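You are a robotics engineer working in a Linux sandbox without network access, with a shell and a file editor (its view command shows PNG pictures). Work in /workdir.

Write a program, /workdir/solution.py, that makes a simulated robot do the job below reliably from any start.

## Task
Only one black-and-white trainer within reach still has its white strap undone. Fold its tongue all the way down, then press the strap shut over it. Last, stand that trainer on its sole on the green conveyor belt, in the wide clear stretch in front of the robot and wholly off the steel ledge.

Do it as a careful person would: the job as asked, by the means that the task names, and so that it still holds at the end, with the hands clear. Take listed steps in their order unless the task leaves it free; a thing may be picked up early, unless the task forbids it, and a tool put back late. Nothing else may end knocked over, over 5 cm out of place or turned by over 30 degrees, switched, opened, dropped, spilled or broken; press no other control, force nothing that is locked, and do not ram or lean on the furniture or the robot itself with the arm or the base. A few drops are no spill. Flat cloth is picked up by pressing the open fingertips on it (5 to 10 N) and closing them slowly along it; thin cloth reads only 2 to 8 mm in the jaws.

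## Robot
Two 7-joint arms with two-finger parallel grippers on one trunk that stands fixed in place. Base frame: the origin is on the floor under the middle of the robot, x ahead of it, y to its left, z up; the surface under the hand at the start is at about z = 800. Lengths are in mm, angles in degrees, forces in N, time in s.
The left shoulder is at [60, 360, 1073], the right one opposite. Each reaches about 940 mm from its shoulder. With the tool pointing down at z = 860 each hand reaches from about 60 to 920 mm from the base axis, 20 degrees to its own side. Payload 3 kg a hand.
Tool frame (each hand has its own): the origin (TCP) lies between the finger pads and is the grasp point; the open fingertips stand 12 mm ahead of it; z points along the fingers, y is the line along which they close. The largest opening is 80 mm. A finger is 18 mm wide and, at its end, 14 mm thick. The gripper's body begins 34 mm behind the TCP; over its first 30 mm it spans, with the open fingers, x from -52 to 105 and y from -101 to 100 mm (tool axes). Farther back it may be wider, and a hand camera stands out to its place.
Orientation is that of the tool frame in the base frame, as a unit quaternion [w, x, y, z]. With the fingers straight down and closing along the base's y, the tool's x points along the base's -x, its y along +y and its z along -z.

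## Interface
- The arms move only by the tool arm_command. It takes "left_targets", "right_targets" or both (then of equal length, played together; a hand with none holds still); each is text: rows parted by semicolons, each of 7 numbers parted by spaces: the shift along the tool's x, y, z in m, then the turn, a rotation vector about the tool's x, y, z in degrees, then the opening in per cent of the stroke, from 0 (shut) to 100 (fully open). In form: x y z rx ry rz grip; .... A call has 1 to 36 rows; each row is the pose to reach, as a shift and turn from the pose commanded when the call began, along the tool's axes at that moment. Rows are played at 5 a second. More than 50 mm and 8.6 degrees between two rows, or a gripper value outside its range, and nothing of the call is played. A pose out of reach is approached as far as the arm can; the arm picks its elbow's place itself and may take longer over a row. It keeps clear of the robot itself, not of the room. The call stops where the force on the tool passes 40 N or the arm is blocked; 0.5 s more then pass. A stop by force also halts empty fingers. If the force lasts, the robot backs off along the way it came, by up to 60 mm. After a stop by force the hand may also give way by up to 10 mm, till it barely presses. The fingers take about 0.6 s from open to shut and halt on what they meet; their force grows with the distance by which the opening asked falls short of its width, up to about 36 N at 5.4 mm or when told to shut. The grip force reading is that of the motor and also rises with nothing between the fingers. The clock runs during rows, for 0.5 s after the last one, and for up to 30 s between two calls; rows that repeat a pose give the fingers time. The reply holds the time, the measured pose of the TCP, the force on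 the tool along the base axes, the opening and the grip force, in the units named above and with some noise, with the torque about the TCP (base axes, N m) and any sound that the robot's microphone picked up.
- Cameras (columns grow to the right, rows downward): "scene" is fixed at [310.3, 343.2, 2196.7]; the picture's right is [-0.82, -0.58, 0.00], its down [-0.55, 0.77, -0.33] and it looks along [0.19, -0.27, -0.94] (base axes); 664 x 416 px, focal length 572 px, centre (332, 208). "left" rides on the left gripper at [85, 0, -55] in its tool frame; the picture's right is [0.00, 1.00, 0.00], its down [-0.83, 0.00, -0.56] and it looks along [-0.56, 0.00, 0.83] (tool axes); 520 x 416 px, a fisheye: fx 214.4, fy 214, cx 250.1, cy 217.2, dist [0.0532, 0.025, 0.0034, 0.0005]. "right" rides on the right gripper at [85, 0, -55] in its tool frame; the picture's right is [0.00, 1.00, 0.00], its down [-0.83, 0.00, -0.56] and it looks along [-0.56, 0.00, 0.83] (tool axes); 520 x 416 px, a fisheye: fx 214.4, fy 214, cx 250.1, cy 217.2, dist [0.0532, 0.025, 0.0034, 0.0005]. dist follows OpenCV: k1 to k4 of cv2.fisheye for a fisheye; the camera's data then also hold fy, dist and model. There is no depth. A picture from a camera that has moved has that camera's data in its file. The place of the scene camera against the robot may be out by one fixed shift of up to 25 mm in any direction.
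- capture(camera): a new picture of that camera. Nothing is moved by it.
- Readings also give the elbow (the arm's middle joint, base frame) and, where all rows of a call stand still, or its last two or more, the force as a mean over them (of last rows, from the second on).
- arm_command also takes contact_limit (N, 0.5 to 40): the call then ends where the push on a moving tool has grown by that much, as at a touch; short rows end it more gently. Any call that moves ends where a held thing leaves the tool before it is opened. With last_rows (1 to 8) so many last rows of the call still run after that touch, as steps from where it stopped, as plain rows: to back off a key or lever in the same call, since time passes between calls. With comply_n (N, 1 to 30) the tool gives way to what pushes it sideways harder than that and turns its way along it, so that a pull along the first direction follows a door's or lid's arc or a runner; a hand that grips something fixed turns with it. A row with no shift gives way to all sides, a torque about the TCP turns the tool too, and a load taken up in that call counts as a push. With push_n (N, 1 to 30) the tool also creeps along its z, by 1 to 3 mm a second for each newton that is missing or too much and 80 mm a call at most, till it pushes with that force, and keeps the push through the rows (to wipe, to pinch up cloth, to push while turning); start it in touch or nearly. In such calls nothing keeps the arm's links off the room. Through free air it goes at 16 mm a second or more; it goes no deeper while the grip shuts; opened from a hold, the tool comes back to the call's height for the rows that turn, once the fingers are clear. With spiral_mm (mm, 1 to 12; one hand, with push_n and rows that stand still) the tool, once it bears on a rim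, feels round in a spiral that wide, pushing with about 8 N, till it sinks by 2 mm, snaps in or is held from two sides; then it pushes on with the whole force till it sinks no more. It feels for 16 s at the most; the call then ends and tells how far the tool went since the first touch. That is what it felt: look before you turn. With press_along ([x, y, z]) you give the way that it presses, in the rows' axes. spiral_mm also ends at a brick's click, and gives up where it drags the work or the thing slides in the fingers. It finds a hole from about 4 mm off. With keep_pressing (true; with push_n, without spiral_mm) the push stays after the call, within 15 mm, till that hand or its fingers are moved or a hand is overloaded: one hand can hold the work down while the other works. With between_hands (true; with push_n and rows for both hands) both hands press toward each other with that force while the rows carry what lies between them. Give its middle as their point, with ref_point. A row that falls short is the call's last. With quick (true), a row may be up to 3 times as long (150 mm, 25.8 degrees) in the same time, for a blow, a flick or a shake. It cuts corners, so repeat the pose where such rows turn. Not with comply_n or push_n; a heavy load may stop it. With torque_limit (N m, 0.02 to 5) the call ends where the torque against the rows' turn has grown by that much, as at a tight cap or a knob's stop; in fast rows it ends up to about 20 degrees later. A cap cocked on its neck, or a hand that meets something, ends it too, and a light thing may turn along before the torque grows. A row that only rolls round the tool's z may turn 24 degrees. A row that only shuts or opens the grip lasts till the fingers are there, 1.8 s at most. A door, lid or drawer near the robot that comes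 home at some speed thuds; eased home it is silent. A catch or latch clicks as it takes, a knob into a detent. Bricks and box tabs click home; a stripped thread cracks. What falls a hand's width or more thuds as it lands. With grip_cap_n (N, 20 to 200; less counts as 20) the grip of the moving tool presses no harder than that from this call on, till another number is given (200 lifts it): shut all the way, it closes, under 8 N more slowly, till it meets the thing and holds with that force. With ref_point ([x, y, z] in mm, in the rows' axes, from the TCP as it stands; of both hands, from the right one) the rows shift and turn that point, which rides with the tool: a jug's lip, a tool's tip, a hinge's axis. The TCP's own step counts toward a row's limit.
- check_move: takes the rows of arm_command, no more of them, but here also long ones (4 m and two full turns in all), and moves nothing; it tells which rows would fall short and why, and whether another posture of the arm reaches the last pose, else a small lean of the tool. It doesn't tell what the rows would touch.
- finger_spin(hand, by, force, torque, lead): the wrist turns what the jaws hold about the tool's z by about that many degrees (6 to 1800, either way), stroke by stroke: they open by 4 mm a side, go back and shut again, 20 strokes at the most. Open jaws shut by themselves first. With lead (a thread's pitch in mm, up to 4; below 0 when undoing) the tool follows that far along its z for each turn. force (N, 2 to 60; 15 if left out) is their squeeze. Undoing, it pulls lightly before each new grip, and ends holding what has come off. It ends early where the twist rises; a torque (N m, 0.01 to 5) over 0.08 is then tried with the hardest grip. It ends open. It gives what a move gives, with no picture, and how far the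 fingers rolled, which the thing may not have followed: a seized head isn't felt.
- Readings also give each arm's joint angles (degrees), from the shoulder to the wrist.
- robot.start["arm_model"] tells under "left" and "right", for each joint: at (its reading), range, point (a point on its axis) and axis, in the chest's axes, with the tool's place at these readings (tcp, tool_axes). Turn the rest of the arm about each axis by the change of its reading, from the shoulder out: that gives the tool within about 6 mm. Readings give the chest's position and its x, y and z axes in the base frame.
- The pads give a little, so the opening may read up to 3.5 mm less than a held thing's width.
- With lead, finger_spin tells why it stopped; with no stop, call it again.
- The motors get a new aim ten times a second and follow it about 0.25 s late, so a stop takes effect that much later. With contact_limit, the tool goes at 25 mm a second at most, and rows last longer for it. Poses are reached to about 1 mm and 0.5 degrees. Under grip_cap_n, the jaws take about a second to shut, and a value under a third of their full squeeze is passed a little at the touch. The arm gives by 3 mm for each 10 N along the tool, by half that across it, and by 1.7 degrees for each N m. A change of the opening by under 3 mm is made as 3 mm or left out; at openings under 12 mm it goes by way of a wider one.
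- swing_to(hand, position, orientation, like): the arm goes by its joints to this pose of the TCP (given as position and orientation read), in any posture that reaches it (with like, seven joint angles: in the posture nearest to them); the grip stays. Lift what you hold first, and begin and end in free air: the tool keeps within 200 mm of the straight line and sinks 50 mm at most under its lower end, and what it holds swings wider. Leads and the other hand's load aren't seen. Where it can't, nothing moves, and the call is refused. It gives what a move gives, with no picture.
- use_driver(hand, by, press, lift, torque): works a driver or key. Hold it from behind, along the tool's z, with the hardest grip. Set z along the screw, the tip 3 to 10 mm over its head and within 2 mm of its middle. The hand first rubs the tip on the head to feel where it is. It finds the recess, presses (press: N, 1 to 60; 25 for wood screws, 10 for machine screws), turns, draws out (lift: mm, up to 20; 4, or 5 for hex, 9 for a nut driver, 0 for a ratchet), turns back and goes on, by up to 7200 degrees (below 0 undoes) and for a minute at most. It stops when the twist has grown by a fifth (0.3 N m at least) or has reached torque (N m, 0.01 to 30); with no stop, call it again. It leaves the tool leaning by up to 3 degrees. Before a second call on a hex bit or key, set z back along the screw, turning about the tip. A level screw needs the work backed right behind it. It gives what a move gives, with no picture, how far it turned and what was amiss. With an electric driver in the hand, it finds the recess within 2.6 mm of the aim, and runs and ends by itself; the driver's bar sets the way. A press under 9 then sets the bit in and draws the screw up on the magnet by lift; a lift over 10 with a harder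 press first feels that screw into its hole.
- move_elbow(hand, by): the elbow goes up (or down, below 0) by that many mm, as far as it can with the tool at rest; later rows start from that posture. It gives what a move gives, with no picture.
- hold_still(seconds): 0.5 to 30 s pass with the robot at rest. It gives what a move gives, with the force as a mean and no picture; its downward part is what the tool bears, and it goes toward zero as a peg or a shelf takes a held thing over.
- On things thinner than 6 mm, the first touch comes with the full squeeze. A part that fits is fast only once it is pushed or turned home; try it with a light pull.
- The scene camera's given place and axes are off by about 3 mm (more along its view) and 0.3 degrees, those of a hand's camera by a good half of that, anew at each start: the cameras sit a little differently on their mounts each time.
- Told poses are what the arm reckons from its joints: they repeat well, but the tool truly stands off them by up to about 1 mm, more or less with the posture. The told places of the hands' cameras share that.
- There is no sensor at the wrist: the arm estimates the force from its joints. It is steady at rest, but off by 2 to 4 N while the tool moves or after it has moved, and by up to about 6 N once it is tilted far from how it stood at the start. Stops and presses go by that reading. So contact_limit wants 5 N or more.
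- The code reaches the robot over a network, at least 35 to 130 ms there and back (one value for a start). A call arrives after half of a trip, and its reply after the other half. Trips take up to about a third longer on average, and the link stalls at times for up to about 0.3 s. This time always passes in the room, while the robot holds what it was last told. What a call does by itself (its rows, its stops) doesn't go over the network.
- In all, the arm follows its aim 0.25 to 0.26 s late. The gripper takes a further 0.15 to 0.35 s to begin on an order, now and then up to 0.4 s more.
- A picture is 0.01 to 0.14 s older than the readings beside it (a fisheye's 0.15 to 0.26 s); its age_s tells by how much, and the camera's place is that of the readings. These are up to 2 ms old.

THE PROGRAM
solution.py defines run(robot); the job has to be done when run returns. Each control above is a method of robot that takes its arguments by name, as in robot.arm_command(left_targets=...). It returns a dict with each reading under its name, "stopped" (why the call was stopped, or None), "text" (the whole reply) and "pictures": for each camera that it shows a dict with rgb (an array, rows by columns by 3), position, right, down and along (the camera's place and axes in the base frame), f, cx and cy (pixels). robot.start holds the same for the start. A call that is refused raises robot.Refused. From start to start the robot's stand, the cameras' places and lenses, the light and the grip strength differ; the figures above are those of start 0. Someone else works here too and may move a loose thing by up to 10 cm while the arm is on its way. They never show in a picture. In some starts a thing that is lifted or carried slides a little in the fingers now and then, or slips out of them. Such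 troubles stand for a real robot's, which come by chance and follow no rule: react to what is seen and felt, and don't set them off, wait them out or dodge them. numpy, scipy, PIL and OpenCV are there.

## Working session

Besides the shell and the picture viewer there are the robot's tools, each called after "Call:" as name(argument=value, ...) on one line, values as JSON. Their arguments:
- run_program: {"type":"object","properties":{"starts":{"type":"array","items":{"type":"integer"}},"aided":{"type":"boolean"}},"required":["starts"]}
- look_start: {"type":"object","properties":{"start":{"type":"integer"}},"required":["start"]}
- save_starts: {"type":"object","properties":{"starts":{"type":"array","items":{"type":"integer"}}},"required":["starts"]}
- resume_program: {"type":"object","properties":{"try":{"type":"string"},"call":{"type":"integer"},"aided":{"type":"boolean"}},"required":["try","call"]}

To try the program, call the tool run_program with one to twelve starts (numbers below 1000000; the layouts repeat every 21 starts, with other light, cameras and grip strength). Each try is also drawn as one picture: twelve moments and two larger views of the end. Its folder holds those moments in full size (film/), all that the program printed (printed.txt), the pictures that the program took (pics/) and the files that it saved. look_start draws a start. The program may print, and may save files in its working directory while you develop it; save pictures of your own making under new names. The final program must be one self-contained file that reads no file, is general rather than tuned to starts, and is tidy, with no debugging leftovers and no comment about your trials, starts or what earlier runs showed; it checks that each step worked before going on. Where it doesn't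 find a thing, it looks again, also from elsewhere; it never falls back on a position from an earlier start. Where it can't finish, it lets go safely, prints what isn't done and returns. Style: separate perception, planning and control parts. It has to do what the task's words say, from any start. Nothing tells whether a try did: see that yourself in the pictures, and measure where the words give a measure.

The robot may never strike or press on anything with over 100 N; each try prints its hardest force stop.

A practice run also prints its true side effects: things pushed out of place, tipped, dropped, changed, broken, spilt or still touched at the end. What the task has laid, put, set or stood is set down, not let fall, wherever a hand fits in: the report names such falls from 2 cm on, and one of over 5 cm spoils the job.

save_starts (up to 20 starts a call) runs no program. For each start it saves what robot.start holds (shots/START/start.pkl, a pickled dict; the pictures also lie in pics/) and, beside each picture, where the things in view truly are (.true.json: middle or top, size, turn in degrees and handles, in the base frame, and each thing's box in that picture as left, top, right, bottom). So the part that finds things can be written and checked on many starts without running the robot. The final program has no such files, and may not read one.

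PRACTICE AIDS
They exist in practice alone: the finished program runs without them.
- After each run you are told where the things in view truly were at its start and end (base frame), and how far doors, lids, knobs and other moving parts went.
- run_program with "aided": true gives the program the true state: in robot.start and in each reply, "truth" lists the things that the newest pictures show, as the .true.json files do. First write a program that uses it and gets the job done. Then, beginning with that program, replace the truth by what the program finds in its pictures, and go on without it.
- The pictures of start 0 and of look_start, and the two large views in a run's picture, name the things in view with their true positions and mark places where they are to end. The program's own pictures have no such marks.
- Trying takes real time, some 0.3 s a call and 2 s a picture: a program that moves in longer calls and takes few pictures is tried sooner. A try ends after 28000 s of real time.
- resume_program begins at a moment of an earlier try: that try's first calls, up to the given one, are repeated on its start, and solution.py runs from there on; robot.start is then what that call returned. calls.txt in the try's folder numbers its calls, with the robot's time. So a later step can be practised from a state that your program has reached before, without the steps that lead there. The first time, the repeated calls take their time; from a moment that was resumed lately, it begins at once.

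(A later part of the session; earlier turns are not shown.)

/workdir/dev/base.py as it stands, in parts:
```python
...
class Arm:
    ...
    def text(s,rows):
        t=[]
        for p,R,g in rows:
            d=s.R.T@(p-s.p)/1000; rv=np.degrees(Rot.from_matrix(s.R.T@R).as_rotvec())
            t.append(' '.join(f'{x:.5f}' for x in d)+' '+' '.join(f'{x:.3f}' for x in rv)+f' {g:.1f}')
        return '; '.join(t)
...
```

Call:
run_program(starts=[311,1729,8191,16384,27182,31415,65537,141421,577215,999331])

```text
start 311: the program ran to its end; ended at 120 s after 58 calls; force stops 0; side effects: none; picture: runs/035_start311/film.png
truly, at the start (base frame, mm): shoe tongue middle [510.0, -11.0, 898.0], turned to 35.0 degrees (shut 0.0, open 75.0); hook-and-loop strap middle [484.0, -52.0, 891.0], turned to 60.0 degrees (shut 0.0, open 88.0); medium black-and-white left trainer middle [502.0, -8.0, 853.0], turned -115.0 degrees; conveyor belt top [850.0, 30.0, 800.0], turned -90.0 degrees; medium shoe form middle [478.0, 210.0, 855.0], turned -67.0 degrees; strap end middle [492.0, -35.0, 946.0], turned to 48.0 degrees (shut 0.0, open 70.0); medium shoe form middle [478.0, 210.0, 848.0], turned -67.0 degrees; small shoe form middle [446.0, -276.0, 845.0], turned -84.0 degrees; outer side of the collar middle [482.0, 33.0, 872.0], turned to -0.0 degrees (shut 0.0, open 28.0); medium shoe form middle [478.0, 210.0, 841.0], turned -67.0 degrees; small shoe form middle [446.0, -276.0, 838.0], turned -84.0 degrees; medium shoe form middle [478.0, 210.0, 834.0], turned -67.0 degrees; small shoe form middle [446.0, -276.0, 831.0], turned -84.0 degrees; medium shoe form middle [472.0, -353.0, 849.0], turned -89.0 degrees; outer side of the collar middle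 [662.0, 276.0, 874.0], turned to -0.0 degrees (shut 0.0, open 28.0); medium shoe form middle [478.0, 210.0, 827.0], turned -67.0 degrees
truly, at the end (base frame, mm): shoe tongue middle [803.0, 97.0, 880.0], turned to -0.0 degrees (shut 0.0, open 75.0); hook-and-loop strap middle [811.0, 79.0, 885.0], turned to -0.0 degrees (shut 0.0, open 88.0); medium black-and-white left trainer middle [807.0, 96.0, 853.0], turned -89.0 degrees; conveyor belt top [850.0, 30.0, 800.0], turned -90.0 degrees; large shoe form middle [450.0, 535.0, 898.0], turned -74.0 degrees; medium shoe form middle [460.0, 425.0, 891.0], turned -89.0 degrees; medium shoe form middle [461.0, 425.0, 884.0], turned -89.0 degrees; large shoe form middle [481.0, -447.0, 883.0], turned -94.0 degrees; medium shoe form middle [461.0, 425.0, 876.0], turned -89.0 degrees; large shoe form middle [481.0, -447.0, 875.0], turned -94.0 degrees; medium shoe form middle [461.0, 425.0, 869.0], turned -89.0 degrees; large shoe form middle [481.0, -447.0, 867.0], turned -94.0 degrees; large shoe form middle [457.0, 359.0, 883.0], turned -86.0 degrees; medium shoe form middle [461.0, 425.0, 862.0], turned -89.0 degrees; large shoe form middle [481.0, -447.0, 860.0], turned -94.0 degrees; large shoe form middle [457.0, 359.0, 875.0], turned -86.0 degrees
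truly, parts that move: shoe tongue turns from 0 (shut) to 75 (open) degrees: 35 at the start, -0 to 35 on the way, -0 at the end; hook-and-loop strap turns from 0 (shut) to 88 (open) degrees: 60 at the start, -0 to 60 on the way, -0 at the end; strap end turns from 0 (shut) to 70 (open) degrees: 48 at the start, -0 to 48 on the way, -0 at the end; outer side of the collar turns from 0 (shut) to 28 (open) degrees: -0 at the start, -0 to -0 on the way, -0 at the end; outer side of the collar turns from 0 (shut) to 28 (open) degrees: -0 at the start, -0 to -0 on the way, -0 at the end; outer side of the collar turns from 0 (shut) to 28 (open) degrees: -0 at the start, -0 to -0 on the way, -0 at the end; inner side of the collar turns from 0 (shut) to 28 (open) degrees: -0 at the start, -0 to -0 on the way, -0 at the end; inner side of the collar turns from 0 (shut) to 28 (open) degrees: -0 at the start, -0 to -0 on the way, -0 at the end
Done: the trainer stands fastened on the belt.

start 1729: the program ran to its end; ended at 104 s after 51 calls; force stops 0; side effects: none; picture: runs/035_start1729/film.png
truly, at the start (base frame, mm): shoe tongue middle [510.0, -11.0, 898.0], turned to 35.0 degrees (shut 0.0, open 75.0); hook-and-loop strap middle [484.0, -52.0, 891.0], turned to 60.0 degrees (shut 0.0, open 88.0); medium black-and-white left trainer middle [502.0, -8.0, 853.0], turned -115.0 degrees; conveyor belt top [850.0, 30.0, 800.0], turned -90.0 degrees; inner side of the collar middle [691.0, -228.0, 872.0], turned to -0.0 degrees (shut 0.0, open 28.0); hook-and-loop strap middle [729.0, -238.0, 885.0], turned to -0.0 degrees (shut 0.0, open 88.0); shoe tongue middle [721.0, -256.0, 880.0], turned to -0.0 degrees (shut 0.0, open 75.0);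 outer side of the collar middle [692.0, -285.0, 872.0], turned to -0.0 degrees (shut 0.0, open 28.0); outer side of the collar middle [662.0, 276.0, 874.0], turned to -0.0 degrees (shut 0.0, open 28.0); medium shoe form middle [478.0, 210.0, 855.0], turned -67.0 degrees; strap end middle [729.0, -288.0, 871.0], turned to -0.0 degrees (shut 0.0, open 70.0); strap end middle [492.0, -35.0, 946.0], turned to 48.0 degrees (shut 0.0, open 70.0); shoe tongue middle [691.0, 307.0, 882.0], turned to -0.0 degrees (shut 0.0, open 75.0); medium shoe form middle [478.0, 210.0, 848.0], turned -67.0 degrees; strap end middle [701.0, 276.0, 873.0], turned to -0.0 degrees (shut 0.0, open 70.0); inner side of the collar middle [657.0, 334.0, 874.0], turned to -0.0 degrees (shut 0.0, open 28.0)
truly, at the end (base frame, mm): shoe tongue middle [801.0, 88.0, 880.0], turned to -0.0 degrees (shut 0.0, open 75.0); hook-and-loop strap middle [809.0, 70.0, 885.0], turned to -0.0 degrees (shut 0.0, open 88.0); medium black-and-white left trainer middle [806.0, 88.0, 853.0], turned -90.0 degrees; conveyor belt top [850.0, 30.0, 800.0], turned -90.0 degrees; large shoe form middle [450.0, 535.0, 898.0], turned -74.0 degrees; large shoe form middle [450.0, 535.0, 890.0], turned -74.0 degrees; medium shoe form middle [461.0, 425.0, 891.0], turned -89.0 degrees; large shoe form middle [450.0, 535.0, 883.0], turned -74.0 degrees; large shoe form middle [481.0, -447.0, 883.0], turned -94.0 degrees; medium shoe form middle [461.0, 425.0, 884.0], turned -89.0 degrees; large shoe form middle [450.0, 535.0, 875.0], turned -74.0 degrees; large shoe form middle [481.0, -447.0, 875.0], turned -94.0 degrees; medium shoe form middle [461.0, 425.0, 876.0], turned -89.0 degrees; large shoe form middle [450.0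, 535.0, 867.0], turned -74.0 degrees; medium shoe form middle [461.0, 425.0, 869.0], turned -89.0 degrees; large shoe form middle [481.0, -447.0, 867.0], turned -94.0 degrees
truly, parts that move: shoe tongue turns from 0 (shut) to 75 (open) degrees: 35 at the start, 35 to 35 on the way, 35 at the end; hook-and-loop strap turns from 0 (shut) to 88 (open) degrees: 60 at the start, 60 to 60 on the way, 60 at the end; inner side of the collar turns from 0 (shut) to 28 (open) degrees: -0 at the start, -0 to -0 on the way, -0 at the end; hook-and-loop strap turns from 0 (shut) to 88 (open) degrees: -0 at the start, -0 to -0 on the way, -0 at the end; shoe tongue turns from 0 (shut) to 75 (open) degrees: -0 at the start, -0 to -0 on the way, -0 at the end; outer side of the collar turns from 0 (shut) to 28 (open) degrees: -0 at the start, -0 to -0 on the way, -0 at the end; outer side of the collar turns from 0 (shut) to 28 (open) degrees: -0 at the start, -0 to -0 on the way, -0 at the end; strap end turns from 0 (shut) to 70 (open) degrees: -0 at the start, -0 to -0 on the way, -0 at the end
Done: the trainer stands fastened on the belt.

start 8191: the program ran to its end; ended at 100 s after 48 calls; force stops 0; side effects: none; picture: runs/035_start8191/film.png
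truly, at the start (base frame, mm): shoe tongue middle [510.0, 89.0, 898.0], turned to 35.0 degrees (shut 0.0, open 75.0); hook-and-loop strap middle [484.0, 48.0, 891.0], turned to 60.0 degrees (shut 0.0, open 88.0); medium black-and-white left trainer middle [502.0, 92.0, 853.0], turned -115.0 degrees; conveyor belt top [850.0, 130.0, 800.0], turned -90.0 degrees; outer side of the collar middle [692.0, -185.0, 872.0], turned to -0.0 degrees (shut 0.0, open 28.0); inner side of the collar middle [691.0, -128.0, 872.0], turned to -0.0 degrees (shut 0.0, open 28.0); shoe tongue middle [721.0, -156.0, 880.0], turned to -0.0 degrees (shut 0.0, open 75.0); hook-and-loop strap middle [729.0, -138.0, 885.0], turned to -0.0 degrees (shut 0.0, open 88.0); large shoe form middle [457.0, 458.0, 883.0], turned -86.0 degrees; inner side of the collar middle [672.0, -275.0, 874.0], turned to -0.0 degrees (shut 0.0, open 28.0); large shoe form middle [457.0, 458.0, 875.0], turned -86.0 degrees; hook-and-loop strap middle [713.0, -271.0, 887.0], turned to -0.0 degrees (shut 0.0, open 88.0); medium shoe form middle [478.0, 310.0, 855.0], turned -67.0 degrees; strap end middle [729.0, -188.0, 871.0], turned to -0.0 degrees (shut 0.0, open 70.0); large shoe form middle [457.0, 458.0, 867.0], turned -86.0 degrees; medium shoe form middle [478.0, 310.0, 848.0], turned -67.0 degrees
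truly, at the end (base frame, mm): shoe tongue middle [806.0, 181.0, 880.0], turned to -0.0 degrees (shut 0.0, open 75.0); hook-and-loop strap middle [814.0, 163.0, 885.0], turned to -0.0 degrees (shut 0.0, open 88.0); medium black-and-white left trainer middle [811.0, 181.0, 853.0], turned -89.0 degrees; conveyor belt top [850.0, 130.0, 800.0], turned -90.0 degrees; large shoe form middle [457.0, 458.0, 883.0], turned -86.0 degrees; large shoe form middle [457.0, 458.0, 875.0], turned -86.0 degrees; large shoe form middle [481.0, -347.0, 883.0], turned -94.0 degrees; large shoe form middle [481.0, -347.0, 875.0], turned -94.0 degrees; large shoe form middle [481.0, -347.0, 867.0], turned -94.0 degrees; large shoe form middle [481.0, -347.0, 860.0], turned -94.0 degrees; small shoe form middle [459.0, 375.0, 838.0], turned -84.0 degrees; large shoe form middle [481.0, -347.0, 852.0], turned -94.0 degrees; carton flap middle [418.0, -769.0, 984.0], turned to 38.0 degrees (shut -90.0, open 38.0); open carton middle [418.0, -640.0, 875.0], turned -90.0 degrees; small shoe form middle [459.0, 375.0, 831.0], turned -84.0 degrees; large shoe form middle [481.0, -347.0, 844.0], turned -94.0 degrees
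truly, parts that move: shoe tongue turns from 0 (shut) to 75 (open) degrees: 35 at the start, 35 to 35 on the way, 35 at the end; hook-and-loop strap turns from 0 (shut) to 88 (open) degrees: 60 at the start, 60 to 60 on the way, 60 at the end; outer side of the collar turns from 0 (shut) to 28 (open) degrees: -0 at the start, -0 to -0 on the way, -0 at the end; inner side of the collar turns from 0 (shut) to 28 (open) degrees: -0 at the start, -0 to -0 on the way, -0 at the end; shoe tongue turns from 0 (shut) to 75 (open) degrees: -0 at the start, -0 to -0 on the way, -0 at the end; hook-and-loop strap turns from 0 (shut) to 88 (open) degrees: -0 at the start, -0 to -0 on the way, -0 at the end; inner side of the collar turns from 0 (shut) to 28 (open) degrees: -0 at the start, -0 to -0 on the way, -0 at the end; hook-and-loop strap turns from 0 (shut) to 88 (open) degrees: -0 at the start, -0 to -0 on the way, -0 at the end
Done: the trainer stands fastened on the belt.

start 16384: the program ran to its end; ended at 101 s after 48 calls; force stops 0; side effects: none; picture: runs/035_start16384/film.png
truly, at the start (base frame, mm): shoe tongue middle [510.0, 89.0, 898.0], turned to 35.0 degrees (shut 0.0, open 75.0); hook-and-loop strap middle [484.0, 48.0, 891.0], turned to 60.0 degrees (shut 0.0, open 88.0); medium black-and-white left trainer middle [502.0, 92.0, 853.0], turned -115.0 degrees; conveyor belt top [850.0, 130.0, 800.0], turned -90.0 degrees; inner side of the collar middle [691.0, -128.0, 872.0], turned to -0.0 degrees (shut 0.0, open 28.0); outer side of the collar middle [692.0, -184.0, 872.0], turned to -0.0 degrees (shut 0.0, open 28.0); hook-and-loop strap middle [729.0, -138.0, 885.0], turned to -0.0 degrees (shut 0.0, open 88.0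); shoe tongue middle [721.0, -156.0, 880.0], turned to -0.0 degrees (shut 0.0, open 75.0); strap end middle [492.0, 65.0, 946.0], turned to 48.0 degrees (shut 0.0, open 70.0); strap end middle [729.0, -187.0, 871.0], turned to -0.0 degrees (shut 0.0, open 70.0); inner side of the collar middle [672.0, -275.0, 874.0], turned to -0.0 degrees (shut 0.0, open 28.0); small shoe form middle [446.0, -176.0, 845.0], turned -84.0 degrees; hook-and-loop strap middle [713.0, -270.0, 887.0], turned to -0.0 degrees (shut 0.0, open 88.0); small shoe form middle [446.0, -176.0, 838.0], turned -84.0 degrees; small shoe form middle [446.0, -176.0, 831.0], turned -84.0 degrees; medium black-and-white right trainer middle [726.0, -155.0, 853.0], turned -90.0 degrees
truly, at the end (base frame, mm): shoe tongue middle [807.0, 188.0, 880.0], turned to -0.0 degrees (shut 0.0, open 75.0); hook-and-loop strap middle [815.0, 170.0, 885.0], turned to -0.0 degrees (shut 0.0, open 88.0); medium black-and-white left trainer middle [812.0, 187.0, 853.0], turned -89.0 degrees; conveyor belt top [850.0, 130.0, 800.0], turned -90.0 degrees; medium shoe form middle [460.0, 525.0, 891.0], turned -89.0 degrees; large shoe form middle [457.0, 459.0, 883.0], turned -86.0 degrees; medium shoe form middle [461.0, 525.0, 884.0], turned -89.0 degrees; large shoe form middle [457.0, 459.0, 875.0], turned -86.0 degrees; medium shoe form middle [461.0, 525.0, 876.0], turned -89.0 degrees; large shoe form middle [457.0, 459.0, 867.0], turned -86.0 degrees; medium shoe form middle [461.0, 525.0, 869.0], turned -89.0 degrees; large shoe form middle [457.0, 459.0, 860.0], turned -86.0 degrees; large shoe form middle [481.0, -347.0, 883.0], turned -94.0 degrees; large shoe form middle [481.0, -347.0, 875.0], turned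 -94.0 degrees; large shoe form middle [481.0, -347.0, 867.0], turned -94.0 degrees; large shoe form middle [481.0, -347.0, 860.0], turned -94.0 degrees
truly, parts that move: shoe tongue turns from 0 (shut) to 75 (open) degrees: 35 at the start, 35 to 35 on the way, 35 at the end; hook-and-loop strap turns from 0 (shut) to 88 (open) degrees: 60 at the start, 60 to 60 on the way, 60 at the end; inner side of the collar turns from 0 (shut) to 28 (open) degrees: -0 at the start, -0 to -0 on the way, -0 at the end; outer side of the collar turns from 0 (shut) to 28 (open) degrees: -0 at the start, -0 to -0 on the way, -0 at the end; hook-and-loop strap turns from 0 (shut) to 88 (open) degrees: -0 at the start, -0 to -0 on the way, -0 at the end; shoe tongue turns from 0 (shut) to 75 (open) degrees: -0 at the start, -0 to -0 on the way, -0 at the end; strap end turns from 0 (shut) to 70 (open) degrees: 48 at the start, 48 to 48 on the way, 48 at the end; strap end turns from 0 (shut) to 70 (open) degrees: -0 at the start, -0 to -0 on the way, -0 at the end
Done: the trainer stands fastened on the belt.

start 27182: the program ran to its end; ended at 106 s after 51 calls; force stops 0; side effects: none; picture: runs/035_start27182/film.png
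truly, at the start (base frame, mm): shoe tongue middle [510.0, -11.0, 898.0], turned to 35.0 degrees (shut 0.0, open 75.0); hook-and-loop strap middle [484.0, -52.0, 891.0], turned to 60.0 degrees (shut 0.0, open 88.0); medium black-and-white left trainer middle [502.0, -8.0, 853.0], turned -115.0 degrees; conveyor belt top [850.0, 30.0, 800.0], turned -90.0 degrees; inner side of the collar middle [691.0, -228.0, 872.0], turned to -0.0 degrees (shut 0.0, open 28.0); hook-and-loop strap middle [729.0, -238.0, 885.0], turned to -0.0 degrees (shut 0.0, open 88.0); shoe tongue middle [721.0, -256.0, 880.0], turned to -0.0 degrees (shut 0.0, open 75.0); outer side of the collar middle [692.0, -285.0, 872.0], turned to -0.0 degrees (shut 0.0, open 28.0); strap end middle [729.0, -288.0, 871.0], turned to -0.0 degrees (shut 0.0, open 70.0); hook-and-loop strap middle [698.0, 326.0, 887.0], turned to -0.0 degrees (shut 0.0, open 88.0); inner side of the collar middle [657.0, 334.0, 874.0], turned to -0.0 degrees (shut 0.0, open 28.0); shoe tongue middle [691.0, 307.0, 882.0], turned to -0.0 degrees (shut 0.0, open 75.0); hook-and-loop strap middle [712.0, -371.0, 887.0], turned to -0.0 degrees (shut 0.0, open 88.0); outer side of the collar middle [662.0, 276.0, 874.0], turned to -0.0 degrees (shut 0.0, open 28.0); inner side of the collar middle [649.0, 364.0, 874.0], turned to -0.0 degrees (shut 0.0, open 28.0); hook-and-loop strap middle [687.0, 380.0, 887.0], turned to -0.0 degrees (shut 0.0, open 88.0)
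truly, at the end (base frame, mm): shoe tongue middle [797.0, 84.0, 880.0], turned to -0.0 degrees (shut 0.0, open 75.0); hook-and-loop strap middle [805.0, 66.0, 885.0], turned to -0.0 degrees (shut 0.0, open 88.0); medium black-and-white left trainer middle [802.0, 84.0, 853.0], turned -90.0 degrees; conveyor belt top [850.0, 30.0, 800.0], turned -90.0 degrees; large shoe form middle [450.0, 535.0, 898.0], turned -74.0 degrees; medium shoe form middle [461.0, 425.0, 891.0], turned -89.0 degrees; medium shoe form middle [461.0, 425.0, 884.0], turned -89.0 degrees; large shoe form middle [481.0, -447.0, 883.0], turned -94.0 degrees; medium shoe form middle [461.0, 425.0, 876.0], turned -89.0 degrees; large shoe form middle [481.0, -447.0, 875.0], turned -94.0 degrees; medium shoe form middle [461.0, 425.0, 869.0], turned -89.0 degrees; large shoe form middle [481.0, -447.0, 867.0], turned -94.0 degrees; large shoe form middle [457.0, 358.0, 883.0], turned -86.0 degrees; medium shoe form middle [461.0, 425.0, 862.0], turned -89.0 degrees; large shoe form middle [481.0, -447.0, 860.0], turned -94.0 degrees; large shoe form middle [457.0, 358.0, 875.0], turned -86.0 degrees
truly, parts that move: shoe tongue turns from 0 (shut) to 75 (open) degrees: 35 at the start, 35 to 35 on the way, 35 at the end; hook-and-loop strap turns from 0 (shut) to 88 (open) degrees: 60 at the start, 60 to 60 on the way, 60 at the end; inner side of the collar turns from 0 (shut) to 28 (open) degrees: -0 at the start, -0 to -0 on the way, -0 at the end; hook-and-loop strap turns from 0 (shut) to 88 (open) degrees: -0 at the start, -0 to -0 on the way, -0 at the end; shoe tongue turns from 0 (shut) to 75 (open) degrees: -0 at the start, -0 to -0 on the way, -0 at the end; outer side of the collar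 turns from 0 (shut) to 28 (open) degrees: -0 at the start, -0 to -0 on the way, -0 at the end; strap end turns from 0 (shut) to 70 (open) degrees: -0 at the start, -0 to 48 on the way, -0 at the end; hook-and-loop strap turns from 0 (shut) to 88 (open) degrees: -0 at the start, -0 to -0 on the way, -0 at the end
Done: the trainer stands fastened on the belt.

start 31415: the program ran to its end; ended at 106 s after 51 calls; force stops 0; side effects: none; picture: runs/035_start31415/film.png
truly, at the start (base frame, mm): shoe tongue middle [510.0, -11.0, 898.0], turned to 35.0 degrees (shut 0.0, open 75.0); hook-and-loop strap middle [484.0, -52.0, 891.0], turned to 60.0 degrees (shut 0.0, open 88.0); medium black-and-white left trainer middle [502.0, -8.0, 853.0], turned -115.0 degrees; conveyor belt top [850.0, 30.0, 800.0], turned -90.0 degrees; medium shoe form middle [478.0, 210.0, 855.0], turned -67.0 degrees; outer side of the collar middle [692.0, -285.0, 872.0], turned to -0.0 degrees (shut 0.0, open 28.0); shoe tongue middle [721.0, -256.0, 880.0], turned to -0.0 degrees (shut 0.0, open 75.0); inner side of the collar middle [691.0, -228.0, 872.0], turned to -0.0 degrees (shut 0.0, open 28.0); hook-and-loop strap middle [729.0, -238.0, 885.0], turned to -0.0 degrees (shut 0.0, open 88.0); medium shoe form middle [478.0, 210.0, 848.0], turned -67.0 degrees; hook-and-loop strap middle [712.0, -371.0, 887.0], turned to -0.0 degrees (shut 0.0, open 88.0); medium shoe form middle [478.0, 210.0, 841.0], turned -67.0 degrees; inner side of the collar middle [672.0, -375.0, 874.0], turned to -0.0 degrees (shut 0.0, open 28.0); strap end middle [729.0, -288.0, 871.0], turned to -0.0 degrees (shut 0.0, open 70.0); medium shoe form middle [478.0, 210.0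, 834.0], turned -67.0 degrees; shoe tongue middle [712.0, -390.0, 882.0], turned to -0.0 degrees (shut 0.0, open 75.0)
truly, at the end (base frame, mm): shoe tongue middle [797.0, 89.0, 880.0], turned to -0.0 degrees (shut 0.0, open 75.0); hook-and-loop strap middle [805.0, 71.0, 885.0], turned to -0.0 degrees (shut 0.0, open 88.0); medium black-and-white left trainer middle [802.0, 88.0, 853.0], turned -89.0 degrees; conveyor belt top [850.0, 30.0, 800.0], turned -90.0 degrees; medium shoe form middle [461.0, 425.0, 891.0], turned -89.0 degrees; large shoe form middle [481.0, -447.0, 883.0], turned -94.0 degrees; large shoe form middle [481.0, -447.0, 875.0], turned -94.0 degrees; large shoe form middle [481.0, -447.0, 867.0], turned -94.0 degrees; large shoe form middle [457.0, 358.0, 883.0], turned -86.0 degrees; large shoe form middle [481.0, -447.0, 860.0], turned -94.0 degrees; large shoe form middle [457.0, 358.0, 875.0], turned -86.0 degrees; large shoe form middle [481.0, -447.0, 852.0], turned -94.0 degrees; large shoe form middle [457.0, 358.0, 867.0], turned -86.0 degrees; large shoe form middle [481.0, -447.0, 844.0], turned -94.0 degrees; large shoe form middle [457.0, 358.0, 860.0], turned -86.0 degrees; large shoe form middle [481.0, -447.0, 837.0], turned -94.0 degrees
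truly, parts that move: shoe tongue turns from 0 (shut) to 75 (open) degrees: 35 at the start, 35 to 35 on the way, 35 at the end; hook-and-loop strap turns from 0 (shut) to 88 (open) degrees: 60 at the start, 60 to 60 on the way, 60 at the end; outer side of the collar turns from 0 (shut) to 28 (open) degrees: -0 at the start, -0 to -0 on the way, -0 at the end; shoe tongue turns from 0 (shut) to 75 (open) degrees: -0 at the start, -0 to -0 on the way, -0 at the end; inner side of the collar turns from 0 (shut) to 28 (open) degrees: -0 at the start, -0 to -0 on the way, -0 at the end; hook-and-loop strap turns from 0 (shut) to 88 (open) degrees: -0 at the start, -0 to -0 on the way, -0 at the end; hook-and-loop strap turns from 0 (shut) to 88 (open) degrees: -0 at the start, -0 to -0 on the way, -0 at the end; inner side of the collar turns from 0 (shut) to 28 (open) degrees: -0 at the start, -0 to -0 on the way, -0 at the end
Done: the trainer stands fastened on the belt.

start 65537: the program ran to its end; ended at 106 s after 51 calls; force stops 0; side effects: none; picture: runs/035_start65537/film.png
truly, at the start (base frame, mm): shoe tongue middle [510.0, -11.0, 898.0], turned to 35.0 degrees (shut 0.0, open 75.0); hook-and-loop strap middle [484.0, -52.0, 891.0], turned to 60.0 degrees (shut 0.0, open 88.0); medium black-and-white left trainer middle [502.0, -8.0, 853.0], turned -115.0 degrees; conveyor belt top [850.0, 30.0, 800.0], turned -90.0 degrees; outer side of the collar middle [692.0, -285.0, 872.0], turned to -0.0 degrees (shut 0.0, open 28.0); shoe tongue middle [721.0, -256.0, 880.0], turned to -0.0 degrees (shut 0.0, open 75.0); inner side of the collar middle [691.0, -228.0, 872.0], turned to -0.0 degrees (shut 0.0, open 28.0); inner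 side of the collar middle [672.0, -375.0, 874.0], turned to -0.0 degrees (shut 0.0, open 28.0); hook-and-loop strap middle [712.0, -371.0, 887.0], turned to -0.0 degrees (shut 0.0, open 88.0); hook-and-loop strap middle [729.0, -238.0, 885.0], turned to -0.0 degrees (shut 0.0, open 88.0); strap end middle [729.0, -288.0, 871.0], turned to -0.0 degrees (shut 0.0, open 70.0); shoe tongue middle [712.0, -390.0, 882.0], turned to -0.0 degrees (shut 0.0, open 75.0); outer side of the collar middle [693.0, -429.0, 874.0], turned to -0.0 degrees (shut 0.0, open 28.0); outer side of the collar middle [662.0, 276.0, 874.0], turned to -0.0 degrees (shut 0.0, open 28.0); strap end middle [731.0, -417.0, 873.0], turned to -0.0 degrees (shut 0.0, open 70.0); shoe tongue middle [691.0, 307.0, 882.0], turned to -0.0 degrees (shut 0.0, open 75.0)
truly, at the end (base frame, mm): shoe tongue middle [794.0, 95.0, 880.0], turned to -0.0 degrees (shut 0.0, open 75.0); hook-and-loop strap middle [802.0, 78.0, 885.0], turned to -0.0 degrees (shut 0.0, open 88.0); medium black-and-white left trainer middle [799.0, 95.0, 853.0], turned -90.0 degrees; conveyor belt top [850.0, 30.0, 800.0], turned -90.0 degrees; large shoe form middle [450.0, 535.0, 898.0], turned -74.0 degrees; large shoe form middle [450.0, 535.0, 890.0], turned -74.0 degrees; medium shoe form middle [461.0, 425.0, 891.0], turned -89.0 degrees; large shoe form middle [450.0, 535.0, 883.0], turned -74.0 degrees; medium shoe form middle [461.0, 425.0, 884.0], turned -89.0 degrees; large shoe form middle [481.0, -447.0, 883.0], turned -94.0 degrees; large shoe form middle [450.0, 535.0, 875.0], turned -74.0 degrees; medium shoe form middle [461.0, 425.0, 876.0], turned -89.0 degrees; large shoe form middle [481.0, -447.0, 875.0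], turned -94.0 degrees; large shoe form middle [450.0, 535.0, 867.0], turned -74.0 degrees; medium shoe form middle [461.0, 425.0, 869.0], turned -89.0 degrees; large shoe form middle [481.0, -447.0, 867.0], turned -94.0 degrees
truly, parts that move: shoe tongue turns from 0 (shut) to 75 (open) degrees: 35 at the start, 35 to 35 on the way, 35 at the end; hook-and-loop strap turns from 0 (shut) to 88 (open) degrees: 60 at the start, 60 to 60 on the way, 60 at the end; outer side of the collar turns from 0 (shut) to 28 (open) degrees: -0 at the start, -0 to -0 on the way, -0 at the end; shoe tongue turns from 0 (shut) to 75 (open) degrees: -0 at the start, -0 to -0 on the way, -0 at the end; inner side of the collar turns from 0 (shut) to 28 (open) degrees: -0 at the start, -0 to -0 on the way, -0 at the end; inner side of the collar turns from 0 (shut) to 28 (open) degrees: -0 at the start, -0 to -0 on the way, -0 at the end; hook-and-loop strap turns from 0 (shut) to 88 (open) degrees: -0 at the start, -0 to -0 on the way, -0 at the end; hook-and-loop strap turns from 0 (shut) to 88 (open) degrees: -0 at the start, -0 to -0 on the way, -0 at the end
Done: the trainer stands fastened on the belt.

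start 141421: the program ran to its end; ended at 105 s after 51 calls; force stops 0; side effects: none; picture: runs/035_start141421/film.png
truly, at the start (base frame, mm): shoe tongue middle [510.0, -11.0, 898.0], turned to 35.0 degrees (shut 0.0, open 75.0); hook-and-loop strap middle [484.0, -52.0, 891.0], turned to 60.0 degrees (shut 0.0, open 88.0); medium black-and-white left trainer middle [502.0, -8.0, 853.0], turned -115.0 degrees; conveyor belt top [850.0, 30.0, 800.0], turned -90.0 degrees; outer side of the collar middle [662.0, 276.0, 874.0], turned to -0.0 degrees (shut 0.0, open 28.0); shoe tongue middle [691.0, 307.0, 882.0], turned to -0.0 degrees (shut 0.0, open 75.0); hook-and-loop strap middle [698.0, 326.0, 887.0], turned to -0.0 degrees (shut 0.0, open 88.0); strap end middle [701.0, 276.0, 873.0], turned to -0.0 degrees (shut 0.0, open 70.0); inner side of the collar middle [657.0, 334.0, 874.0], turned to -0.0 degrees (shut 0.0, open 28.0); inner side of the collar middle [649.0, 364.0, 874.0], turned to -0.0 degrees (shut 0.0, open 28.0); hook-and-loop strap middle [687.0, 380.0, 887.0], turned to -0.0 degrees (shut 0.0, open 88.0); shoe tongue middle [677.0, 397.0, 882.0], turned to -0.0 degrees (shut 0.0, open 75.0); medium shoe form middle [478.0, 210.0, 855.0], turned -67.0 degrees; strap end middle [492.0, -35.0, 946.0], turned to 48.0 degrees (shut 0.0, open 70.0); medium shoe form middle [478.0, 210.0, 848.0], turned -67.0 degrees; large black-and-white right trainer middle [696.0, 308.0, 855.0], turned -86.0 degrees
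truly, at the end (base frame, mm): shoe tongue middle [796.0, 96.0, 880.0], turned to -0.0 degrees (shut 0.0, open 75.0); hook-and-loop strap middle [804.0, 78.0, 885.0], turned to -0.0 degrees (shut 0.0, open 88.0); medium black-and-white left trainer middle [801.0, 96.0, 853.0], turned -89.0 degrees; conveyor belt top [850.0, 30.0, 800.0], turned -90.0 degrees; medium shoe form middle [461.0, 425.0, 891.0], turned -89.0 degrees; large shoe form middle [481.0, -447.0, 883.0], turned -94.0 degrees; medium shoe form middle [461.0, 425.0, 884.0], turned -89.0 degrees; large shoe form middle [481.0, -447.0, 875.0], turned -94.0 degrees; medium shoe form middle [461.0, 425.0, 876.0], turned -89.0 degrees; large shoe form middle [481.0, -447.0, 867.0], turned -94.0 degrees; medium shoe form middle [461.0, 425.0, 869.0], turned -89.0 degrees; large shoe form middle [457.0, 358.0, 883.0], turned -86.0 degrees; large shoe form middle [481.0, -447.0, 860.0], turned -94.0 degrees; large shoe form middle [457.0, 358.0, 875.0], turned -86.0 degrees; large shoe form middle [481.0, -447.0, 852.0], turned -94.0 degrees; large shoe form middle [457.0, 358.0, 867.0], turned -86.0 degrees
truly, parts that move: shoe tongue turns from 0 (shut) to 75 (open) degrees: 35 at the start, 35 to 35 on the way, 35 at the end; hook-and-loop strap turns from 0 (shut) to 88 (open) degrees: 60 at the start, 60 to 60 on the way, 60 at the end; outer side of the collar turns from 0 (shut) to 28 (open) degrees: -0 at the start, -0 to -0 on the way, -0 at the end; shoe tongue turns from 0 (shut) to 75 (open) degrees: -0 at the start, -0 to -0 on the way, -0 at the end; hook-and-loop strap turns from 0 (shut) to 88 (open) degrees: -0 at the start, -0 to -0 on the way, -0 at the end; strap end turns from 0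 (shut) to 70 (open) degrees: -0 at the start, -0 to -0 on the way, -0 at the end; inner side of the collar turns from 0 (shut) to 28 (open) degrees: -0 at the start, -0 to -0 on the way, -0 at the end; inner side of the collar turns from 0 (shut) to 28 (open) degrees: -0 at the start, -0 to -0 on the way, -0 at the end
Done: the trainer stands fastened on the belt.

start 577215: the program ran to its end; ended at 109 s after 51 calls; force stops 0; side effects: none; picture: runs/035_start577215/film.png
truly, at the start (base frame, mm): shoe tongue middle [510.0, -11.0, 898.0], turned to 35.0 degrees (shut 0.0, open 75.0); hook-and-loop strap middle [484.0, -52.0, 891.0], turned to 60.0 degrees (shut 0.0, open 88.0); medium black-and-white left trainer middle [502.0, -8.0, 853.0], turned -115.0 degrees; conveyor belt top [850.0, 30.0, 800.0], turned -90.0 degrees; hook-and-loop strap middle [698.0, 326.0, 887.0], turned to -0.0 degrees (shut 0.0, open 88.0); shoe tongue middle [691.0, 307.0, 882.0], turned to -0.0 degrees (shut 0.0, open 75.0); outer side of the collar middle [662.0, 276.0, 874.0], turned to -0.0 degrees (shut 0.0, open 28.0); inner side of the collar middle [657.0, 334.0, 874.0], turned to -0.0 degrees (shut 0.0, open 28.0); hook-and-loop strap middle [687.0, 380.0, 887.0], turned to -0.0 degrees (shut 0.0, open 88.0); strap end middle [701.0, 276.0, 873.0], turned to -0.0 degrees (shut 0.0, open 70.0); inner side of the collar middle [649.0, 364.0, 874.0], turned to -0.0 degrees (shut 0.0, open 28.0); strap end middle [492.0, -35.0, 946.0], turned to 48.0 degrees (shut 0.0, open 70.0); shoe tongue middle [677.0, 397.0, 882.0], turned to -0.0 degrees (shut 0.0, open 75.0); inner side of the collar middle [691.0, -228.0, 872.0], turned to -0.0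 degrees (shut 0.0, open 28.0); outer side of the collar middle [642.0, 422.0, 874.0], turned to -0.0 degrees (shut 0.0, open 28.0); outer side of the collar middle [692.0, -285.0, 872.0], turned to -0.0 degrees (shut 0.0, open 28.0)
truly, at the end (base frame, mm): shoe tongue middle [797.0, 97.0, 880.0], turned to -0.0 degrees (shut 0.0, open 75.0); hook-and-loop strap middle [804.0, 79.0, 885.0], turned to -0.0 degrees (shut 0.0, open 88.0); medium black-and-white left trainer middle [802.0, 96.0, 853.0], turned -90.0 degrees; conveyor belt top [850.0, 30.0, 800.0], turned -90.0 degrees; large shoe form middle [450.0, 535.0, 898.0], turned -74.0 degrees; large shoe form middle [450.0, 535.0, 890.0], turned -74.0 degrees; medium shoe form middle [461.0, 425.0, 891.0], turned -89.0 degrees; large shoe form middle [450.0, 535.0, 883.0], turned -74.0 degrees; medium shoe form middle [461.0, 425.0, 884.0], turned -89.0 degrees; large shoe form middle [481.0, -447.0, 883.0], turned -94.0 degrees; large shoe form middle [450.0, 535.0, 875.0], turned -74.0 degrees; medium shoe form middle [461.0, 425.0, 876.0], turned -89.0 degrees; large shoe form middle [481.0, -447.0, 875.0], turned -94.0 degrees; large shoe form middle [450.0, 535.0, 867.0], turned -74.0 degrees; medium shoe form middle [461.0, 425.0, 869.0], turned -89.0 degrees; large shoe form middle [481.0, -447.0, 867.0], turned -94.0 degrees
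truly, parts that move: shoe tongue turns from 0 (shut) to 75 (open) degrees: 35 at the start, 35 to 35 on the way, 35 at the end; hook-and-loop strap turns from 0 (shut) to 88 (open) degrees: 60 at the start, 60 to 60 on the way, 60 at the end; hook-and-loop strap turns from 0 (shut) to 88 (open) degrees: -0 at the start, -0 to -0 on the way, -0 at the end; shoe tongue turns from 0 (shut) to 75 (open) degrees: -0 at the start, -0 to -0 on the way, -0 at the end; outer side of the collar turns from 0 (shut) to 28 (open) degrees: -0 at the start, -0 to -0 on the way, -0 at the end; inner side of the collar turns from 0 (shut) to 28 (open) degrees: -0 at the start, -0 to -0 on the way, -0 at the end; hook-and-loop strap turns from 0 (shut) to 88 (open) degrees: -0 at the start, -0 to -0 on the way, -0 at the end; strap end turns from 0 (shut) to 70 (open) degrees: -0 at the start, -0 to -0 on the way, -0 at the end
Done: the trainer stands fastened on the belt.

start 999331: the program ran to its end; ended at 100 s after 48 calls; force stops 0; side effects: none; picture: runs/035_start999331/film.png
truly, at the start (base frame, mm): shoe tongue middle [510.0, 89.0, 898.0], turned to 35.0 degrees (shut 0.0, open 75.0); hook-and-loop strap middle [484.0, 48.0, 891.0], turned to 60.0 degrees (shut 0.0, open 88.0); medium black-and-white left trainer middle [502.0, 92.0, 853.0], turned -115.0 degrees; conveyor belt top [850.0, 130.0, 800.0], turned -90.0 degrees; large shoe form middle [457.0, 458.0, 883.0], turned -86.0 degrees; large shoe form middle [457.0, 458.0, 875.0], turned -86.0 degrees; large shoe form middle [457.0, 458.0, 867.0], turned -86.0 degrees; medium shoe form middle [478.0, 310.0, 855.0], turned -67.0 degrees; outer side of the collar middle [662.0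, 376.0, 874.0], turned to -0.0 degrees (shut 0.0, open 28.0); large shoe form middle [457.0, 458.0, 860.0], turned -86.0 degrees; inner side of the collar middle [657.0, 434.0, 874.0], turned to -0.0 degrees (shut 0.0, open 28.0); medium shoe form middle [461.0, 525.0, 891.0], turned -89.0 degrees; medium shoe form middle [478.0, 310.0, 848.0], turned -67.0 degrees; inner side of the collar middle [649.0, 464.0, 874.0], turned to -0.0 degrees (shut 0.0, open 28.0); large shoe form middle [457.0, 458.0, 852.0], turned -86.0 degrees; medium shoe form middle [461.0, 525.0, 884.0], turned -89.0 degrees
truly, at the end (base frame, mm): shoe tongue middle [805.0, 188.0, 880.0], turned to -0.0 degrees (shut 0.0, open 75.0); hook-and-loop strap middle [813.0, 170.0, 885.0], turned to -0.0 degrees (shut 0.0, open 88.0); medium black-and-white left trainer middle [810.0, 187.0, 853.0], turned -89.0 degrees; conveyor belt top [850.0, 130.0, 800.0], turned -90.0 degrees; large shoe form middle [481.0, -347.0, 883.0], turned -94.0 degrees; large shoe form middle [481.0, -347.0, 875.0], turned -94.0 degrees; large shoe form middle [457.0, 458.0, 837.0], turned -86.0 degrees; large shoe form middle [481.0, -347.0, 867.0], turned -94.0 degrees; large shoe form middle [481.0, -347.0, 860.0], turned -94.0 degrees; large shoe form middle [481.0, -347.0, 852.0], turned -94.0 degrees; small shoe form middle [459.0, 375.0, 838.0], turned -84.0 degrees; carton flap middle [418.0, -769.0, 984.0], turned to 38.0 degrees (shut -90.0, open 38.0); open carton middle [418.0, -640.0, 875.0], turned -90.0 degrees; small shoe form middle [459.0, 375.0, 831.0], turned -84.0 degrees; large shoe form middle [481.0, -347.0, 844.0], turned -94.0 degrees; small shoe form middle [459.0, 375.0, 825.0], turned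 -84.0 degrees
truly, parts that move: shoe tongue turns from 0 (shut) to 75 (open) degrees: 35 at the start, -0 to 35 on the way, -0 at the end; hook-and-loop strap turns from 0 (shut) to 88 (open) degrees: 60 at the start, -0 to 60 on the way, -0 at the end; outer side of the collar turns from 0 (shut) to 28 (open) degrees: -0 at the start, -0 to -0 on the way, -0 at the end; inner side of the collar turns from 0 (shut) to 28 (open) degrees: -0 at the start, -0 to -0 on the way, -0 at the end; inner side of the collar turns from 0 (shut) to 28 (open) degrees: -0 at the start, -0 to -0 on the way, -0 at the end; shoe tongue turns from 0 (shut) to 75 (open) degrees: 35 at the start, 35 to 35 on the way, 35 at the end; hook-and-loop strap turns from 0 (shut) to 88 (open) degrees: 60 at the start, -0 to 60 on the way, -0 at the end; hook-and-loop strap turns from 0 (shut) to 88 (open) degrees: -0 at the start, -0 to -0 on the way, -0 at the end
Done: the trainer stands fastened on the belt.
```

```bash
cd /workdir; paste <(cat runs/035_start311/calls.txt) <(cat runs/035_start1729/calls.txt) | column -t; python3 - <<'EOF'
from PIL import Image, ImageDraw
import glob, os
ims=[]
for s in [311,1729,8191,16384,27182,31415,65537,141421,577215,999331]:
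    fs=sorted(glob.glob(f'runs/035_start{s}/pics/*.png'))
    im=Image.open(fs[-1]).convert('RGB').crop((150,60,350,330)).resize((300,405),Image.LANCZOS)
    ImageDraw.Draw(im).text((4,4),f"{s} {os.path.basename(fs[-1])}",fill=(255,255,0))
    ims.append(im)
W=Image.new('RGB',(1500,810))
for i,im in enumerate(ims): W.paste(im,((i%5)*300,(i//5)*405))
W.save('dev/last_ten_end.png')
EOF
```

```text
bash: column: command not found
```

View /workdir/dev/last_ten_end.png

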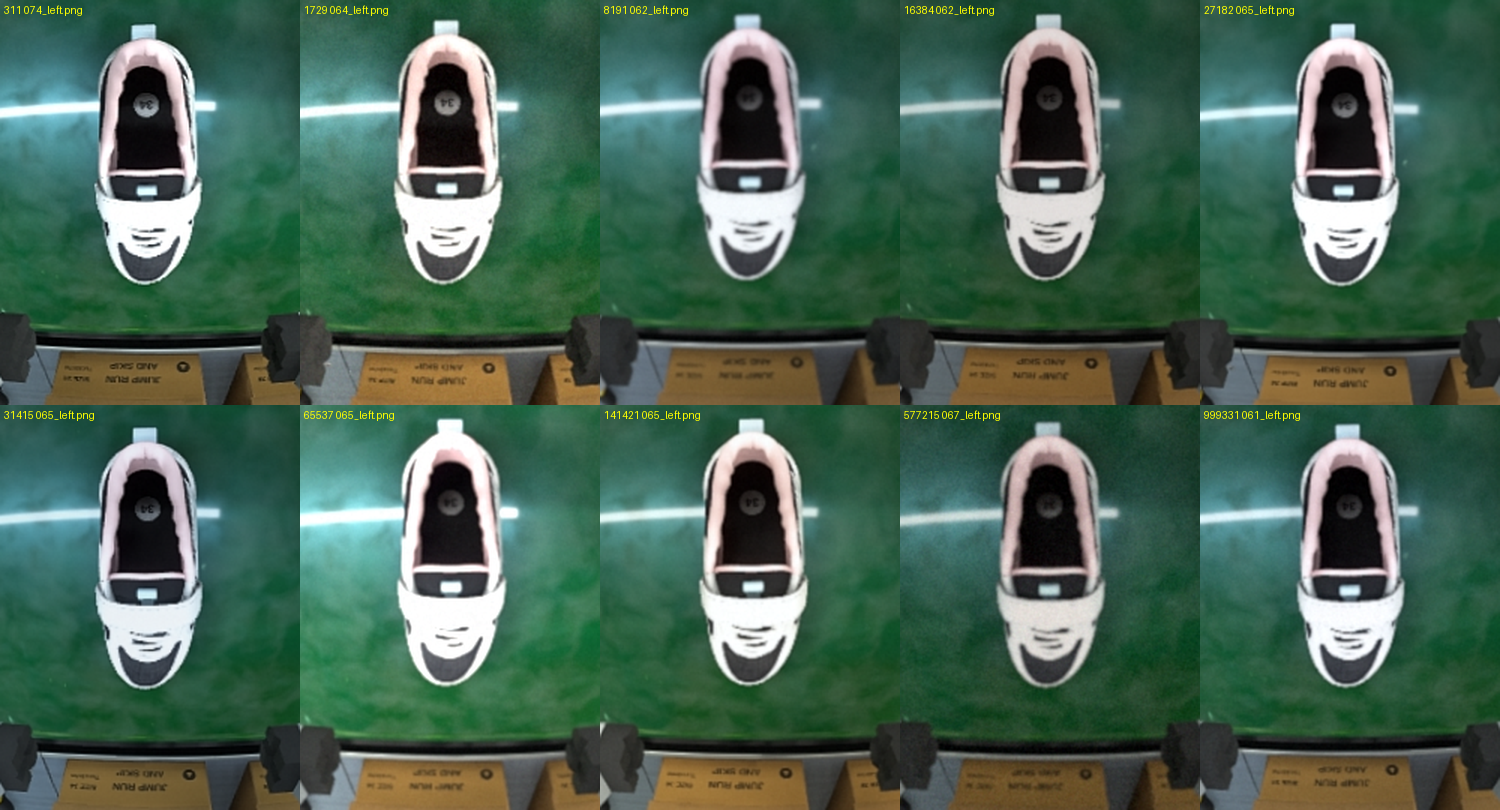

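View /workdir/runs/035_start311/film.png

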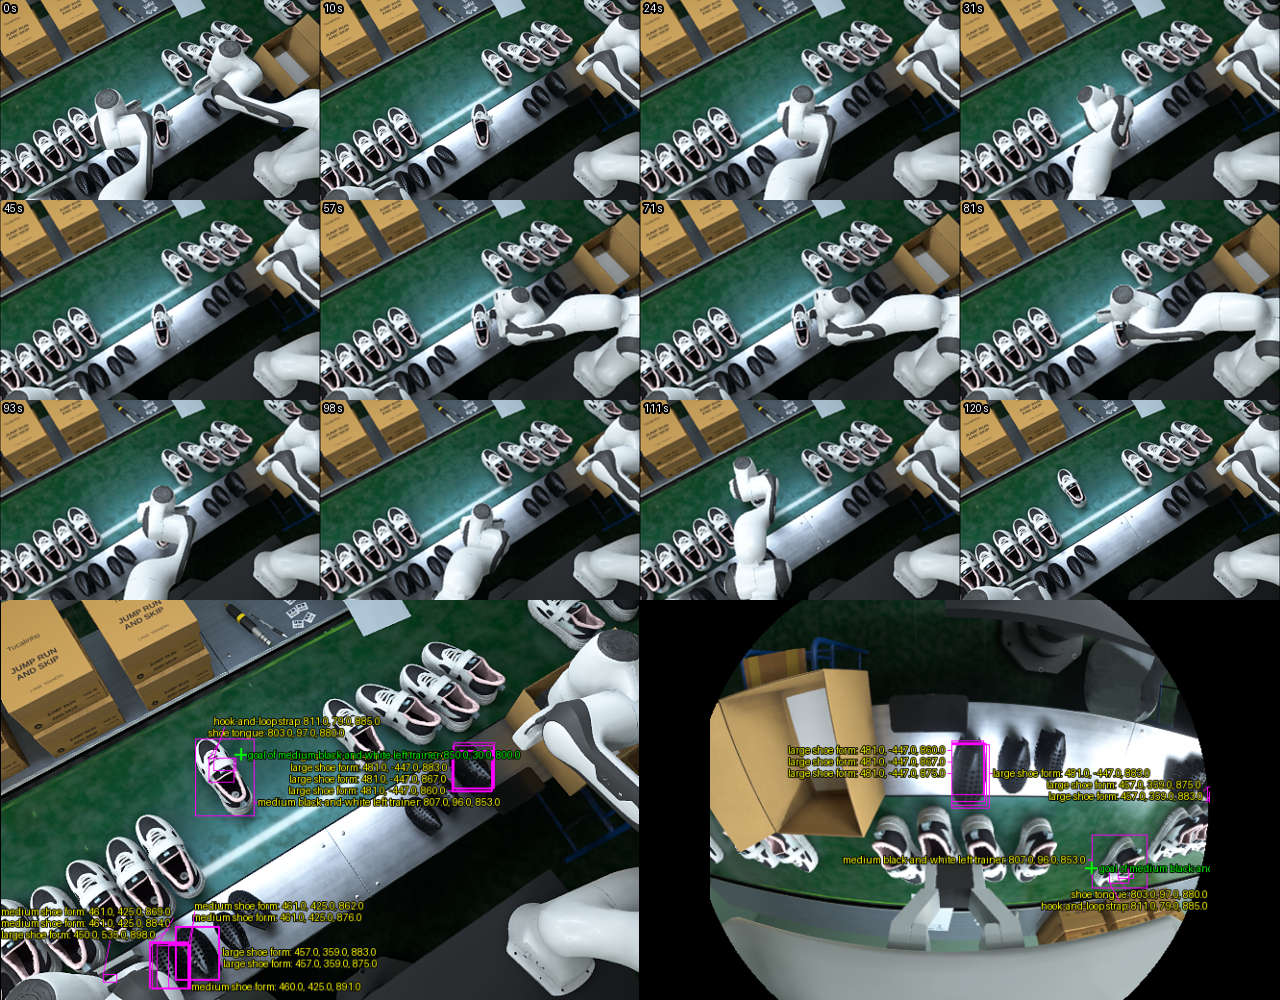

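```bash
cd /workdir; paste runs/035_start311/calls.txt runs/035_start1729/calls.txt | sed -n 18,58p; ls runs/035_start311/pics/*.png | xargs -n1 basename | tr '\n' ' '; echo; for d in runs/023_* runs/026_* runs/035_*; do echo -n "$(basename $d):$(wc -l < $d/calls.txt) "; done; echo; md5sum solution.py runs/035_start311/solution.py
```

```text
18 38.1 s arm_command	18 37.3 s arm_command
19 41.4 s arm_command	19 40.6 s arm_command
20 41.5 s capture	20 40.6 s capture
21 45.0 s arm_command	21 44.1 s arm_command
22 48.4 s arm_command	22 47.5 s arm_command
23 48.5 s capture	23 47.5 s capture
24 52.0 s arm_command	24 51.0 s arm_command
25 52.0 s capture	25 51.0 s capture
26 57.0 s arm_command	26 55.7 s arm_command
27 57.1 s capture	27 55.8 s capture
28 58.9 s arm_command	28 60.9 s arm_command
29 62.2 s arm_command	29 62.8 s arm_command
30 62.3 s capture	30 66.2 s arm_command
31 65.8 s arm_command	31 66.2 s capture
32 65.9 s capture	32 68.5 s arm_command
33 70.6 s arm_command	33 68.5 s capture
34 70.7 s capture	34 72.1 s arm_command
35 75.9 s arm_command	35 75.4 s arm_command
36 77.9 s arm_command	36 75.5 s capture
37 81.3 s arm_command	37 77.7 s arm_command
38 81.4 s capture	38 79.1 s arm_command
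39 83.8 s arm_command	39 79.1 s capture
40 83.8 s capture	40 82.7 s arm_command
41 87.5 s arm_command	41 84.6 s arm_command
42 91.0 s arm_command	42 85.8 s arm_command
43 91.1 s capture	43 88.3 s arm_command
44 93.4 s arm_command	44 90.9 s arm_command
45 94.8 s arm_command	45 93.4 s arm_command
46 94.8 s capture	46 95.6 s arm_command
47 98.4 s arm_command	47 97.5 s arm_command
48 100.2 s arm_command	48 99.6 s arm_command
49 101.3 s arm_command	49 100.6 s arm_command
50 103.9 s arm_command	50 100.6 s capture
51 106.5 s arm_command	51 104.3 s arm_command
52 109.2 s arm_command	
53 111.4 s arm_command	
54 113.3 s arm_command	
55 115.5 s arm_command	
56 116.5 s arm_command	
57 116.5 s capture	
58 120.2 s arm_command	
000_left.png 000_right.png 000_scene.png 003_left.png 007_right.png 008_scene.png 011_right.png 015_left.png 017_left.png 020_left.png 025_left.png 029_right.png 032_right.png 035_right.png 039_right.png 041_right.png 044_right.png 050_right.png 052_right.png 056_left.png 060_left.png 074_left.png 
023_start105:48 023_start106:48 023_start107:51 023_start108:48 023_start109:48 023_start110:51 023_start111:48 023_start112:51 023_start113:51 023_start114:71 023_start115:51 023_start116:51 026_start12345:51 026_start2100:48 026_start21006:48 026_start3151:69 026_start420003:48 026_start4242:48 026_start5007:51 026_start54321:51 026_start6304:69 026_start7777:51 026_start876543:48 026_start98765:51 035_start141421:51 035_start16384:48 035_start1729:51 035_start27182:51 035_start311:58 035_start31415:51 035_start577215:51 035_start65537:51 035_start8191:48 035_start999331:48 
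afb2cf70b57616212c3fb399baac819e  solution.py
afb2cf70b57616212c3fb399baac819e  runs/035_start311/solution.py
```

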